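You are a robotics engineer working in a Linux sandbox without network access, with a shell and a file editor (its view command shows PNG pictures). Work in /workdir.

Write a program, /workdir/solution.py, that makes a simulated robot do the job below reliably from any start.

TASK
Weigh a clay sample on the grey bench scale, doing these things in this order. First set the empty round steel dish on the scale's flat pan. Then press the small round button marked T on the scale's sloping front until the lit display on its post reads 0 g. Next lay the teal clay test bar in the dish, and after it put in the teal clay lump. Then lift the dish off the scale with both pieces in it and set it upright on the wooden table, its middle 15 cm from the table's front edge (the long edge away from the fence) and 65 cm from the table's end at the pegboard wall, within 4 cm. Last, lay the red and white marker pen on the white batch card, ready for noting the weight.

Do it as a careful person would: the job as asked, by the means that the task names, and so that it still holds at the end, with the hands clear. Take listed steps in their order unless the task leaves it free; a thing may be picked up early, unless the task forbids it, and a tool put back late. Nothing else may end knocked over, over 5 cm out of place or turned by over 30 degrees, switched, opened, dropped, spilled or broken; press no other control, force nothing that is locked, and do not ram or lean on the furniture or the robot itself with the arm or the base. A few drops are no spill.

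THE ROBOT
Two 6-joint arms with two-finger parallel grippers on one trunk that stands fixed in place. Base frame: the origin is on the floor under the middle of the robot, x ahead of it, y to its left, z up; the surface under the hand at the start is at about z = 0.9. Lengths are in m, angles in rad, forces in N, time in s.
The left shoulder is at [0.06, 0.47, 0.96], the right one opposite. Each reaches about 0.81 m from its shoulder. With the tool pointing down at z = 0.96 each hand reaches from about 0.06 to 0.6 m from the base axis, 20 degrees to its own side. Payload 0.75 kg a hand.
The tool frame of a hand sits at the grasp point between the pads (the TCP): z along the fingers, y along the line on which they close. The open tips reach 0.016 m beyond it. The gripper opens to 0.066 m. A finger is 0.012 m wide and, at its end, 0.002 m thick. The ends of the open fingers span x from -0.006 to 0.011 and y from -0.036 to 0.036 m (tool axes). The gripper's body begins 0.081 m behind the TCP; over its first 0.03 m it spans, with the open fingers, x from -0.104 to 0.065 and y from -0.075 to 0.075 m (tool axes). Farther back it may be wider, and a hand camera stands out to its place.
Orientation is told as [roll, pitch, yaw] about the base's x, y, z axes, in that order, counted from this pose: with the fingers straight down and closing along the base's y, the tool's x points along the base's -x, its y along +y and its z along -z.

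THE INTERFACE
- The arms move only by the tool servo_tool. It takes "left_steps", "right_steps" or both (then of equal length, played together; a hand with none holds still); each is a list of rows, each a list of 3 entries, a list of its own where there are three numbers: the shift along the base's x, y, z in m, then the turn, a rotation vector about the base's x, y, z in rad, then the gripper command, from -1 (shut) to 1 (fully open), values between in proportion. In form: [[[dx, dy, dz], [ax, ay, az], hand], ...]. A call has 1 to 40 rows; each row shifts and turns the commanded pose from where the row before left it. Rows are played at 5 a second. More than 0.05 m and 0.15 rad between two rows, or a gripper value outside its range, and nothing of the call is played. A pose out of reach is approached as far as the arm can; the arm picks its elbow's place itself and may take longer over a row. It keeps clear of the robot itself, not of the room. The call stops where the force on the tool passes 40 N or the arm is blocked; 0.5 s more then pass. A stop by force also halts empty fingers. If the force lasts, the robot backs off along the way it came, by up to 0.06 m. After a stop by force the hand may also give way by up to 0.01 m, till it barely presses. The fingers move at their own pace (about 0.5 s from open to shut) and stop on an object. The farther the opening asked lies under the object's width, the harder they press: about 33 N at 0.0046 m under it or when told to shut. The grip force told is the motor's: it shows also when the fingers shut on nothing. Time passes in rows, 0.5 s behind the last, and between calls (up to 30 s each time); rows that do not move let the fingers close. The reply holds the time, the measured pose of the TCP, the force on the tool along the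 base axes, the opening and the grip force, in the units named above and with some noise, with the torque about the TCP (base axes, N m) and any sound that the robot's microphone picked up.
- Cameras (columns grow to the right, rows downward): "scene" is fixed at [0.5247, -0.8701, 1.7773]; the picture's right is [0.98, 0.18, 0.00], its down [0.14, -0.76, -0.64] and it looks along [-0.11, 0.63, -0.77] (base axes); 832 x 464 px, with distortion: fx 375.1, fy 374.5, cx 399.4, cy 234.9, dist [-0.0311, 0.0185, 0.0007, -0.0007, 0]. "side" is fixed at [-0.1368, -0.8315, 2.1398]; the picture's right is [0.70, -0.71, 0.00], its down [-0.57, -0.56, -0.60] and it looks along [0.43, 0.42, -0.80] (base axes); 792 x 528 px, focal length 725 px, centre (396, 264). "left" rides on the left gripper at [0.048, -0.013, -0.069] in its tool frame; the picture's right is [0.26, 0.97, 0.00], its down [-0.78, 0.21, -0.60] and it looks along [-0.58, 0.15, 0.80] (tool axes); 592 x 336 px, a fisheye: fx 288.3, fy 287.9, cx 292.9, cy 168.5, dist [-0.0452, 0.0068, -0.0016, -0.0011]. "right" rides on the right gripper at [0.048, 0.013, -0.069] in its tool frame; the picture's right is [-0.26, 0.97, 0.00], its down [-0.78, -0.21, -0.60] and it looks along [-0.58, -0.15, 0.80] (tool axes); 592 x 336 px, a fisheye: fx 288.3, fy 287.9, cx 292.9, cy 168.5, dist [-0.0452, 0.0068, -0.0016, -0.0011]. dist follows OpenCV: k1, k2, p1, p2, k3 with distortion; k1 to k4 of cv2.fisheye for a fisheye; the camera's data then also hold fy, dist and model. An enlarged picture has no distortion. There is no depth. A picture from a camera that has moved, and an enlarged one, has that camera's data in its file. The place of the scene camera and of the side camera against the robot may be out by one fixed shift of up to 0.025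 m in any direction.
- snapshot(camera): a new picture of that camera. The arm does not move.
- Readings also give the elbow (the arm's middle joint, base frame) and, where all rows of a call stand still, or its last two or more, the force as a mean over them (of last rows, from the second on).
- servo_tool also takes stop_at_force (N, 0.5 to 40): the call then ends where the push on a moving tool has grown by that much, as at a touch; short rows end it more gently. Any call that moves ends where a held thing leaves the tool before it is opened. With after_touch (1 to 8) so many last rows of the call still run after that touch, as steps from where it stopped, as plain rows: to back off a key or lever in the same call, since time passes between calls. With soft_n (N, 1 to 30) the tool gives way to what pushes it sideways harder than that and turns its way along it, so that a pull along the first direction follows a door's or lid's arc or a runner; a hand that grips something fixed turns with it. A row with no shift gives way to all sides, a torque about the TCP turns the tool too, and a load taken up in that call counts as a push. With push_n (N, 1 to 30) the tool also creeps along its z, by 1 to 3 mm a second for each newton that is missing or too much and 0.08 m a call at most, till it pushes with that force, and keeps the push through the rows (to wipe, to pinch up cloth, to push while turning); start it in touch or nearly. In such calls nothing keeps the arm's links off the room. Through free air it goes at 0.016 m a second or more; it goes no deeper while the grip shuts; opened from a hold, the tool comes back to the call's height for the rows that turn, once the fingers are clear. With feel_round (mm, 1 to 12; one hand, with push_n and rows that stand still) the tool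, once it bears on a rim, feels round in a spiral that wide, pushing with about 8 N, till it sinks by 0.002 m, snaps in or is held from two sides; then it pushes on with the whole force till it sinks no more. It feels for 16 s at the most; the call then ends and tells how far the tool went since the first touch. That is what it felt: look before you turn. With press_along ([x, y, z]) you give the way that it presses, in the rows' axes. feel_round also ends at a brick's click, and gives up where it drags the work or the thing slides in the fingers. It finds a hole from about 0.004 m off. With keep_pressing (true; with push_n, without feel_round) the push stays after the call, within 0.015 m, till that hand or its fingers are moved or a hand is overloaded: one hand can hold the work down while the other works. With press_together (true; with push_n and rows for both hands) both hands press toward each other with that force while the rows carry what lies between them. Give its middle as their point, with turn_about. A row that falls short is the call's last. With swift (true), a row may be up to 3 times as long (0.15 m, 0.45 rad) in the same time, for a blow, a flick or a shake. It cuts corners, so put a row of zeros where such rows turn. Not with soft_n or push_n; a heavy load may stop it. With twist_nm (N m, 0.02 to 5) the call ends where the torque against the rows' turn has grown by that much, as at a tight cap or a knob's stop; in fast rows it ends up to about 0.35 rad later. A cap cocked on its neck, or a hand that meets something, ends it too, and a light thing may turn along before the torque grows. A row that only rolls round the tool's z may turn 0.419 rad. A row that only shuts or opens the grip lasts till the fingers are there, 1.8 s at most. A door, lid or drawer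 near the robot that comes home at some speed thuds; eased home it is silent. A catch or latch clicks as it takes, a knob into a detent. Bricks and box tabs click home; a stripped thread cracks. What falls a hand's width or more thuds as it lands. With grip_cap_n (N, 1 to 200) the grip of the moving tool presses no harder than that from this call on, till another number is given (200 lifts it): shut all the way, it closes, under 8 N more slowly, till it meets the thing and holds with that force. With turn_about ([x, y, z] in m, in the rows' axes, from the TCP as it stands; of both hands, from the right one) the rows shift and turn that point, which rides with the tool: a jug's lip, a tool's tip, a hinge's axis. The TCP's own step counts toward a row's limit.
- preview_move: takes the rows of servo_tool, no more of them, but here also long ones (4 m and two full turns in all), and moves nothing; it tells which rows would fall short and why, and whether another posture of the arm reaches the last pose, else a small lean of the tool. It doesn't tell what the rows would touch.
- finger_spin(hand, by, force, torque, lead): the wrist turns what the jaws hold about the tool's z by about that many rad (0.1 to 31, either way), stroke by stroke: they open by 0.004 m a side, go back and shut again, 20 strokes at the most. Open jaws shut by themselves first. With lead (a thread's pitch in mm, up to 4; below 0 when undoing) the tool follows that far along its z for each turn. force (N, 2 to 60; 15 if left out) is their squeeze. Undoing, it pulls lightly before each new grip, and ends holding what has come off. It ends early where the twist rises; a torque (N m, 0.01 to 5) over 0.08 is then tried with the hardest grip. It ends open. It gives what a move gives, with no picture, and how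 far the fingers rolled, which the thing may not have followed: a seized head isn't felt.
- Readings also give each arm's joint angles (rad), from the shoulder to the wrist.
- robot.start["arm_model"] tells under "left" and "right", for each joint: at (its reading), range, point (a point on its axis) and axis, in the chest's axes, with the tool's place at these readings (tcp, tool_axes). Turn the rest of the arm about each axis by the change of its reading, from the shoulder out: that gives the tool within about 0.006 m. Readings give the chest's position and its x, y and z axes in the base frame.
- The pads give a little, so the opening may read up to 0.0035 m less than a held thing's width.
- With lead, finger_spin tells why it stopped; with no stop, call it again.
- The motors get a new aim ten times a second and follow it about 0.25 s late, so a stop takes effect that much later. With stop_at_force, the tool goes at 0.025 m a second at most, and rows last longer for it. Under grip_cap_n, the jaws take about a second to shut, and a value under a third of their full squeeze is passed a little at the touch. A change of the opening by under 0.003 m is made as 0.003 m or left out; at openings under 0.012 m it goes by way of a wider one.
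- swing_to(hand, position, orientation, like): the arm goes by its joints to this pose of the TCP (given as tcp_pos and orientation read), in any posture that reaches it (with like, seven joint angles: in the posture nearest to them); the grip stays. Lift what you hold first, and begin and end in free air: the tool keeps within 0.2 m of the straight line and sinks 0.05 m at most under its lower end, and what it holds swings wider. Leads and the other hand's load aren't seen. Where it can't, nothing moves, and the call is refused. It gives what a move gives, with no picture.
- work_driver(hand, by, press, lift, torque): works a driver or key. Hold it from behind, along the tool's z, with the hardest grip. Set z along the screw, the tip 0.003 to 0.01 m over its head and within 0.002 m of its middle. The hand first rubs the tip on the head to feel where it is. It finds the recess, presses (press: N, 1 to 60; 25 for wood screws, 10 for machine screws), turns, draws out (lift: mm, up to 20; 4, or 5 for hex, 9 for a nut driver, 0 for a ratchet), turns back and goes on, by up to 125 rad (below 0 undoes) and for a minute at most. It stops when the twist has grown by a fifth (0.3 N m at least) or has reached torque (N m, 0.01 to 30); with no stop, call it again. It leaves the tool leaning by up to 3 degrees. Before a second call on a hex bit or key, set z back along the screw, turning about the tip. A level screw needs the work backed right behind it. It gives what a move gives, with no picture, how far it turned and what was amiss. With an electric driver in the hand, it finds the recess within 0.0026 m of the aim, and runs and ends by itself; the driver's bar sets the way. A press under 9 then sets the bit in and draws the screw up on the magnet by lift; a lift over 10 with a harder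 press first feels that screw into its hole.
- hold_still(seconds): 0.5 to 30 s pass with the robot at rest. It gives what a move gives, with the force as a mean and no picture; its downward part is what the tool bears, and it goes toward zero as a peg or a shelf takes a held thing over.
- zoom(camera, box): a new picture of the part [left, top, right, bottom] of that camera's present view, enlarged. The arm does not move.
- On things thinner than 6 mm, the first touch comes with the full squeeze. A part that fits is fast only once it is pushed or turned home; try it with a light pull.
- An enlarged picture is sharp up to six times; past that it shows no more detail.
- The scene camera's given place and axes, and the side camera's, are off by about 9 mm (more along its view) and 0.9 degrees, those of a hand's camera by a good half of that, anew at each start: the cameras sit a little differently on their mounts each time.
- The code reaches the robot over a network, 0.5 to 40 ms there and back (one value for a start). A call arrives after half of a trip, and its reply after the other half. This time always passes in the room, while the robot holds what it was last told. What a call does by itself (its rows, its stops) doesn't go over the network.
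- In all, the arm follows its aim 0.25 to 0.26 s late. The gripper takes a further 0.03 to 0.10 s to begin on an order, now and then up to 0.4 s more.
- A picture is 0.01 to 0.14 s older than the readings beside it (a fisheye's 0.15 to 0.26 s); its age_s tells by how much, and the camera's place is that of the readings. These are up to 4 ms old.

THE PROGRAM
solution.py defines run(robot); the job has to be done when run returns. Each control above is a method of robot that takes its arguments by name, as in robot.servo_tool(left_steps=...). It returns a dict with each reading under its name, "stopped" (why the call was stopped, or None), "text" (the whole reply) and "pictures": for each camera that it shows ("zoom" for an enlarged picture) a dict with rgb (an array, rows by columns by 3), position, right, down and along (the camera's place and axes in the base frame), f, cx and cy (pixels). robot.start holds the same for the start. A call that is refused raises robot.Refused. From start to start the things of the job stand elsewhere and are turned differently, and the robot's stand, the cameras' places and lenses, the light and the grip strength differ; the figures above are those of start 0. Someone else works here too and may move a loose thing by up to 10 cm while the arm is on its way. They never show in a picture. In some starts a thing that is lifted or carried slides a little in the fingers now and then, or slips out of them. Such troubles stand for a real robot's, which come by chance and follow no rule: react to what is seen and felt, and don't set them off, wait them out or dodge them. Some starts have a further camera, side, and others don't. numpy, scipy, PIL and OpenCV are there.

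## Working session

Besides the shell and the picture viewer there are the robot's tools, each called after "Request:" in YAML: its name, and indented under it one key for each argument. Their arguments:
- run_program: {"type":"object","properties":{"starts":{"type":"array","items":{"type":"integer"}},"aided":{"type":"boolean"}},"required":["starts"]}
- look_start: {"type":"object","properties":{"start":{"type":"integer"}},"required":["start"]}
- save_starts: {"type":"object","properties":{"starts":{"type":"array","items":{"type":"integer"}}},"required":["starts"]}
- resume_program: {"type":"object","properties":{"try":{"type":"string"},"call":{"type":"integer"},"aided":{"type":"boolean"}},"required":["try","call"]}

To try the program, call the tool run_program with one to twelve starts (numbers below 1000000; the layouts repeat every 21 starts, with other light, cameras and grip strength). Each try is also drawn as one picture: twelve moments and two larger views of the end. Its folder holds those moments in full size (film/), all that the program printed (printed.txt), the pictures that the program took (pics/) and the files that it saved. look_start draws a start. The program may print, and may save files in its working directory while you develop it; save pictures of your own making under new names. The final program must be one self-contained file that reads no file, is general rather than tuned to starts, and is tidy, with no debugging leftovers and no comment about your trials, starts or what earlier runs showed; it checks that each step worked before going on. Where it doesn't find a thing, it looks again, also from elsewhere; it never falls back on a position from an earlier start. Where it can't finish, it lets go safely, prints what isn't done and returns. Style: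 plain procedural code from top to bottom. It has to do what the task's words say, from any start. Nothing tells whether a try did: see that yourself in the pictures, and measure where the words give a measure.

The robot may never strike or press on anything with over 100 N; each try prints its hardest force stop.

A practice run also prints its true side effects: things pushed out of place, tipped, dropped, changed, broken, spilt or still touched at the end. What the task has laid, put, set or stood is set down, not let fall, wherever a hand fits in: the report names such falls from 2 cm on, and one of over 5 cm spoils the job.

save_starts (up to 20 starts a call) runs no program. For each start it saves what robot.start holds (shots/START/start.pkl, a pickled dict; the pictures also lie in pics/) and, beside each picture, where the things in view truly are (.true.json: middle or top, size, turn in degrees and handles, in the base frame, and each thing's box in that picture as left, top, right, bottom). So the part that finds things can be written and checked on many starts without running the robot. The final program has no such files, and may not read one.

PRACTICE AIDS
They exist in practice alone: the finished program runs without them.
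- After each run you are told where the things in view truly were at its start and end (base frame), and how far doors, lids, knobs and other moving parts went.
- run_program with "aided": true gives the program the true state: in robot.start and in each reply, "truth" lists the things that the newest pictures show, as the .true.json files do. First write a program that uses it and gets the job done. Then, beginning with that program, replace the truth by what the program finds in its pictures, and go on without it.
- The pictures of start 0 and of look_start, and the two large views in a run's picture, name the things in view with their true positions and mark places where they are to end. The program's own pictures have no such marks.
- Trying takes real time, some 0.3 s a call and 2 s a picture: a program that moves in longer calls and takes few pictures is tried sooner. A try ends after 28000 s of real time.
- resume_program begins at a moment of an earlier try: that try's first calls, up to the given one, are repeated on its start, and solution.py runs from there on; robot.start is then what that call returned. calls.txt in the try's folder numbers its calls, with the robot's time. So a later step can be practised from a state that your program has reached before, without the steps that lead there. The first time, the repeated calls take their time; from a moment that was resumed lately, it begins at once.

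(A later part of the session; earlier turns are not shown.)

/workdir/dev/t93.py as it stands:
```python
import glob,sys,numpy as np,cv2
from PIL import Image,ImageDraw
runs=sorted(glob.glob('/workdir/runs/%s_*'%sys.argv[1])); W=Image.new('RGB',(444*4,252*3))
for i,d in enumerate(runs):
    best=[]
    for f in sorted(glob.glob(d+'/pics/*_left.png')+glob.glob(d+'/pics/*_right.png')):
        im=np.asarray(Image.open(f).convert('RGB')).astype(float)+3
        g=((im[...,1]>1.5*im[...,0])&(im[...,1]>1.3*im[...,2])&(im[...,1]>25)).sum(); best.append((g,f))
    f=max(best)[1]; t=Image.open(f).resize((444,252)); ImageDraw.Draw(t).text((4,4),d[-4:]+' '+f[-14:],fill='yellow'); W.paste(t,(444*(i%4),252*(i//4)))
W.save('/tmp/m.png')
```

```bash
cd /workdir/dev; python t93.py 040; python - <<'E'
import numpy as np
R={9013:((.635,.08),(.417,.226),(.399,.234),(.448,.215),(.782,-.382),(.799,-.381)),9014:((.635,-.02),(.418,.124),(.425,.129),(.399,.094),(.795,-.441),(.79,-.439)),
9015:((.635,.13),(.419,.274),(.407,.278),(.441,.251),(.768,-.332),(.773,-.333)),9016:((.585,.13),(.363,.277),(.362,.283),(.383,.249),(.746,-.359),(.764,-.361)),
9017:((.585,.18),(.366,.328),(.374,.323),(.334,.338),(.671,-.334),(.674,-.336)),9018:((.585,.03),(.368,.181),(.372,.193),(.362,.153),(.641,-.476),(.642,-.475)),
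9019:((.585,.13),(.374,.276),(.368,.28),(.413,.26),(.711,-.322),(.711,-.321)),9020:((.635,.08),(.425,.234),(.411,.241),(.433,.199),(.804,-.405),(.821,-.416)),
9021:((.585,.13),(.37,.291),(.371,.299),(.369,.258),(.763,-.212),(.778,-.209)),9023:((.585,.03),(.371,.177),(.369,.179),(.346,.148),(.723,-.464),(.72,-.463)),
9025:((.685,.13),(.47,.277),(.48,.284),(.442,.267),(.769,-.377),(.787,-.374)),9026:((.635,.08),(.423,.229),(.425,.234),(.417,.196),(.789,-.31),(.805,-.32))}
for s,v in R.items():
    t,d,b,l,p,c=map(np.array,v); n=lambda x:round(1000*np.linalg.norm(x))
    print(s,'dish off goal',n(d-t-[-.215,.15]),'bar',n(b-d),'lump',n(l-d),'pen off card middle',n(p-c))
E
cmp ../solution.py final_v4.py && cmp ../solution.py ../runs/040_start9026/solution.py && echo same; grep -n "open(\|pickle\|truth\|import \|print(" ../solution.py; grep -n -i "#.*\(trial\|run \|start [0-9]\|debug\|earlier\)" ../solution.py; cat ../runs/039_*/printed.txt ../runs/040_*/printed.txt | sort | uniq -c; grep -l slipped ../runs/039_*/printed.txt ../runs/040_*/printed.txt | wc -l
```

```text
9013 dish off goal 5 bar 20 lump 33 pen off card middle 17
9014 dish off goal 6 bar 9 lump 36 pen off card middle 5
9015 dish off goal 6 bar 13 lump 32 pen off card middle 5
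9016 dish off goal 8 bar 6 lump 34 pen off card middle 18
9017 dish off goal 4 bar 9 lump 34 pen off card middle 4
9018 dish off goal 2 bar 13 lump 29 pen off card middle 1
9019 dish off goal 6 bar 7 lump 42 pen off card middle 1
9020 dish off goal 6 bar 16 lump 36 pen off card middle 20
9021 dish off goal 11 bar 8 lump 33 pen off card middle 15
9023 dish off goal 3 bar 3 lump 38 pen off card middle 3
9025 dish off goal 3 bar 12 lump 30 pen off card middle 18
9026 dish off goal 3 bar 5 lump 34 pen off card middle 19
same
6:import itertools
8:import cv2
9:import numpy as np
10:from scipy.spatial.transform import Rotation
1771:        print(f"The {name} has slipped out of the fingers.")
1859:        print("The display could not be read, but the T button has clicked.")
1987:    print("Not done: " + "; ".join(left) + "." if left else "The job is done.")
      2 The bar has slipped out of the fingers.
      4 The dish has slipped out of the fingers.
     24 The job is done.
      2 The lump has slipped out of the fingers.
      1 The pen has slipped out of the fingers.
7
```

View /tmp/m.png

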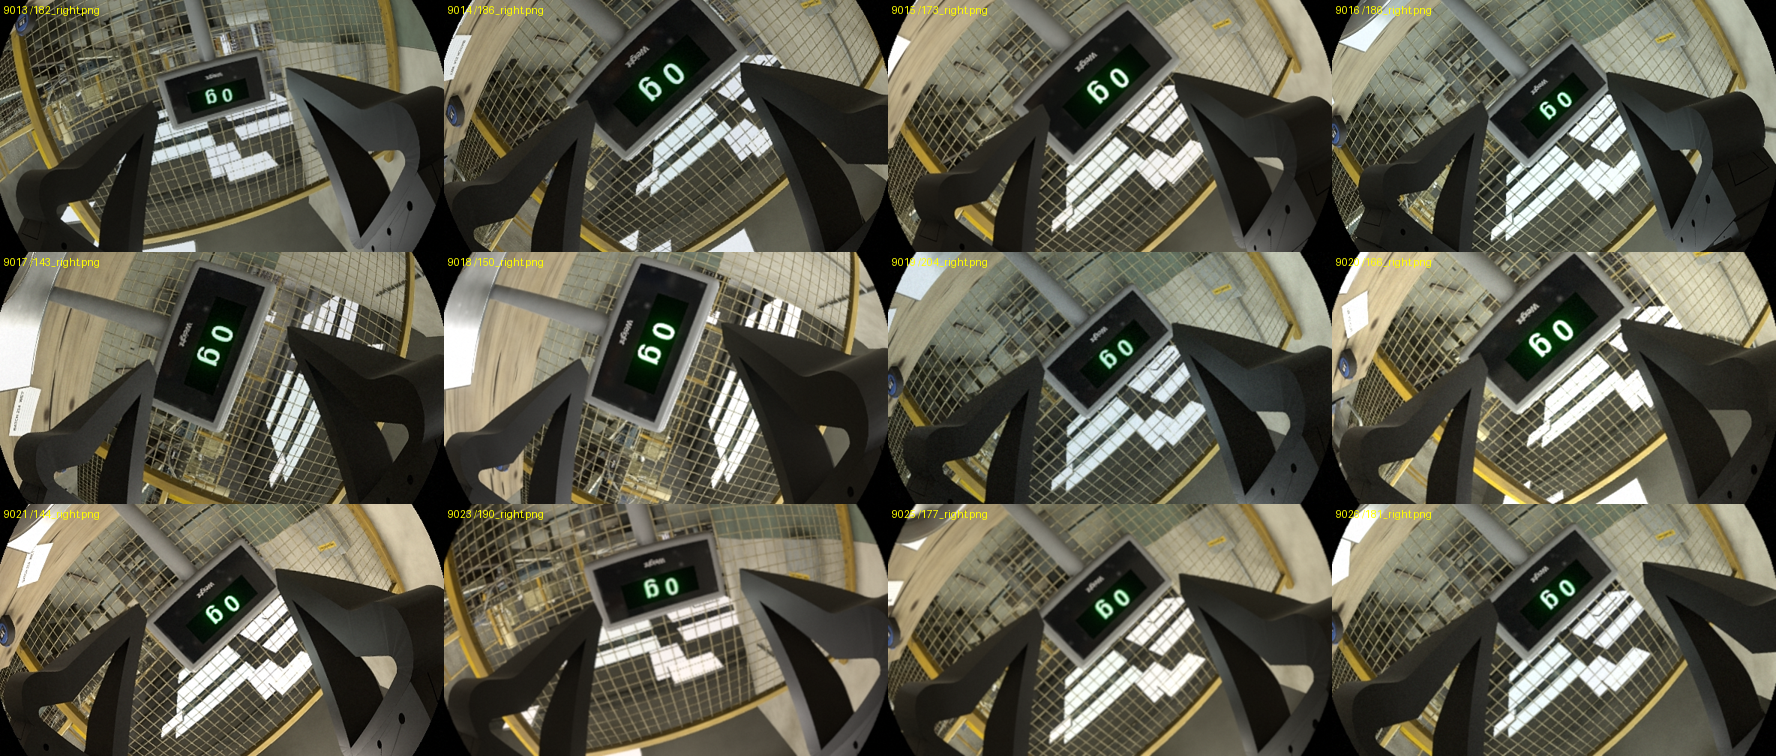

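View /workdir/runs/040_start9021/film.png

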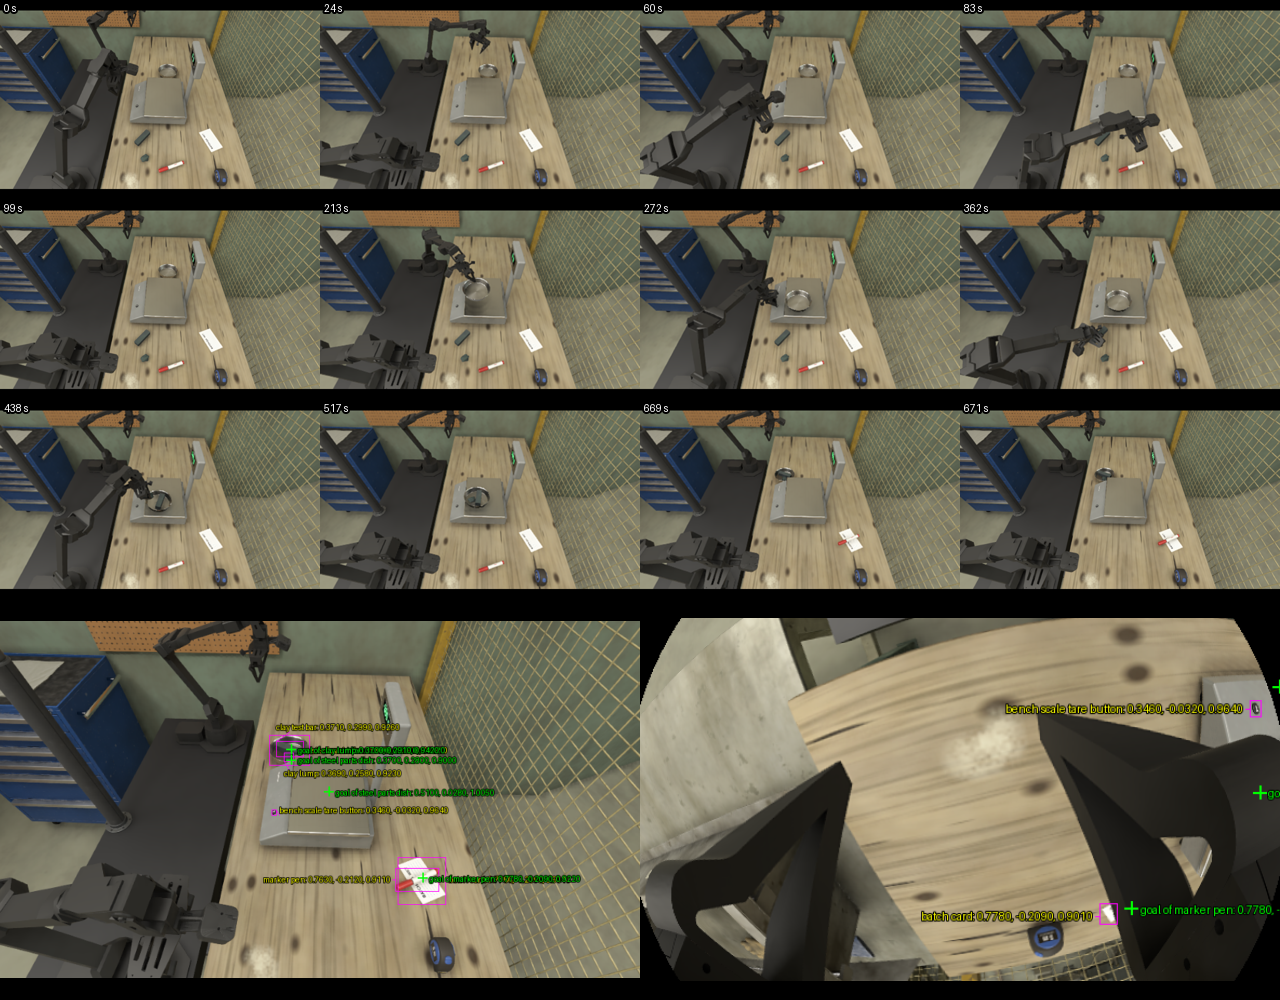

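```bash
cd /workdir && cmp solution.py dev/final_v4.py && echo "identical to the tried build" && python3 -c "import ast;ast.parse(open('solution.py').read());print('parses')" && wc -l solution.py && (grep -nE "open\(|pickle|truth|imwrite|\.save\(|np\.load" solution.py || echo "no file access, no truth")
```

```text
identical to the tried build
parses
1987 solution.py
no file access, no truth
```

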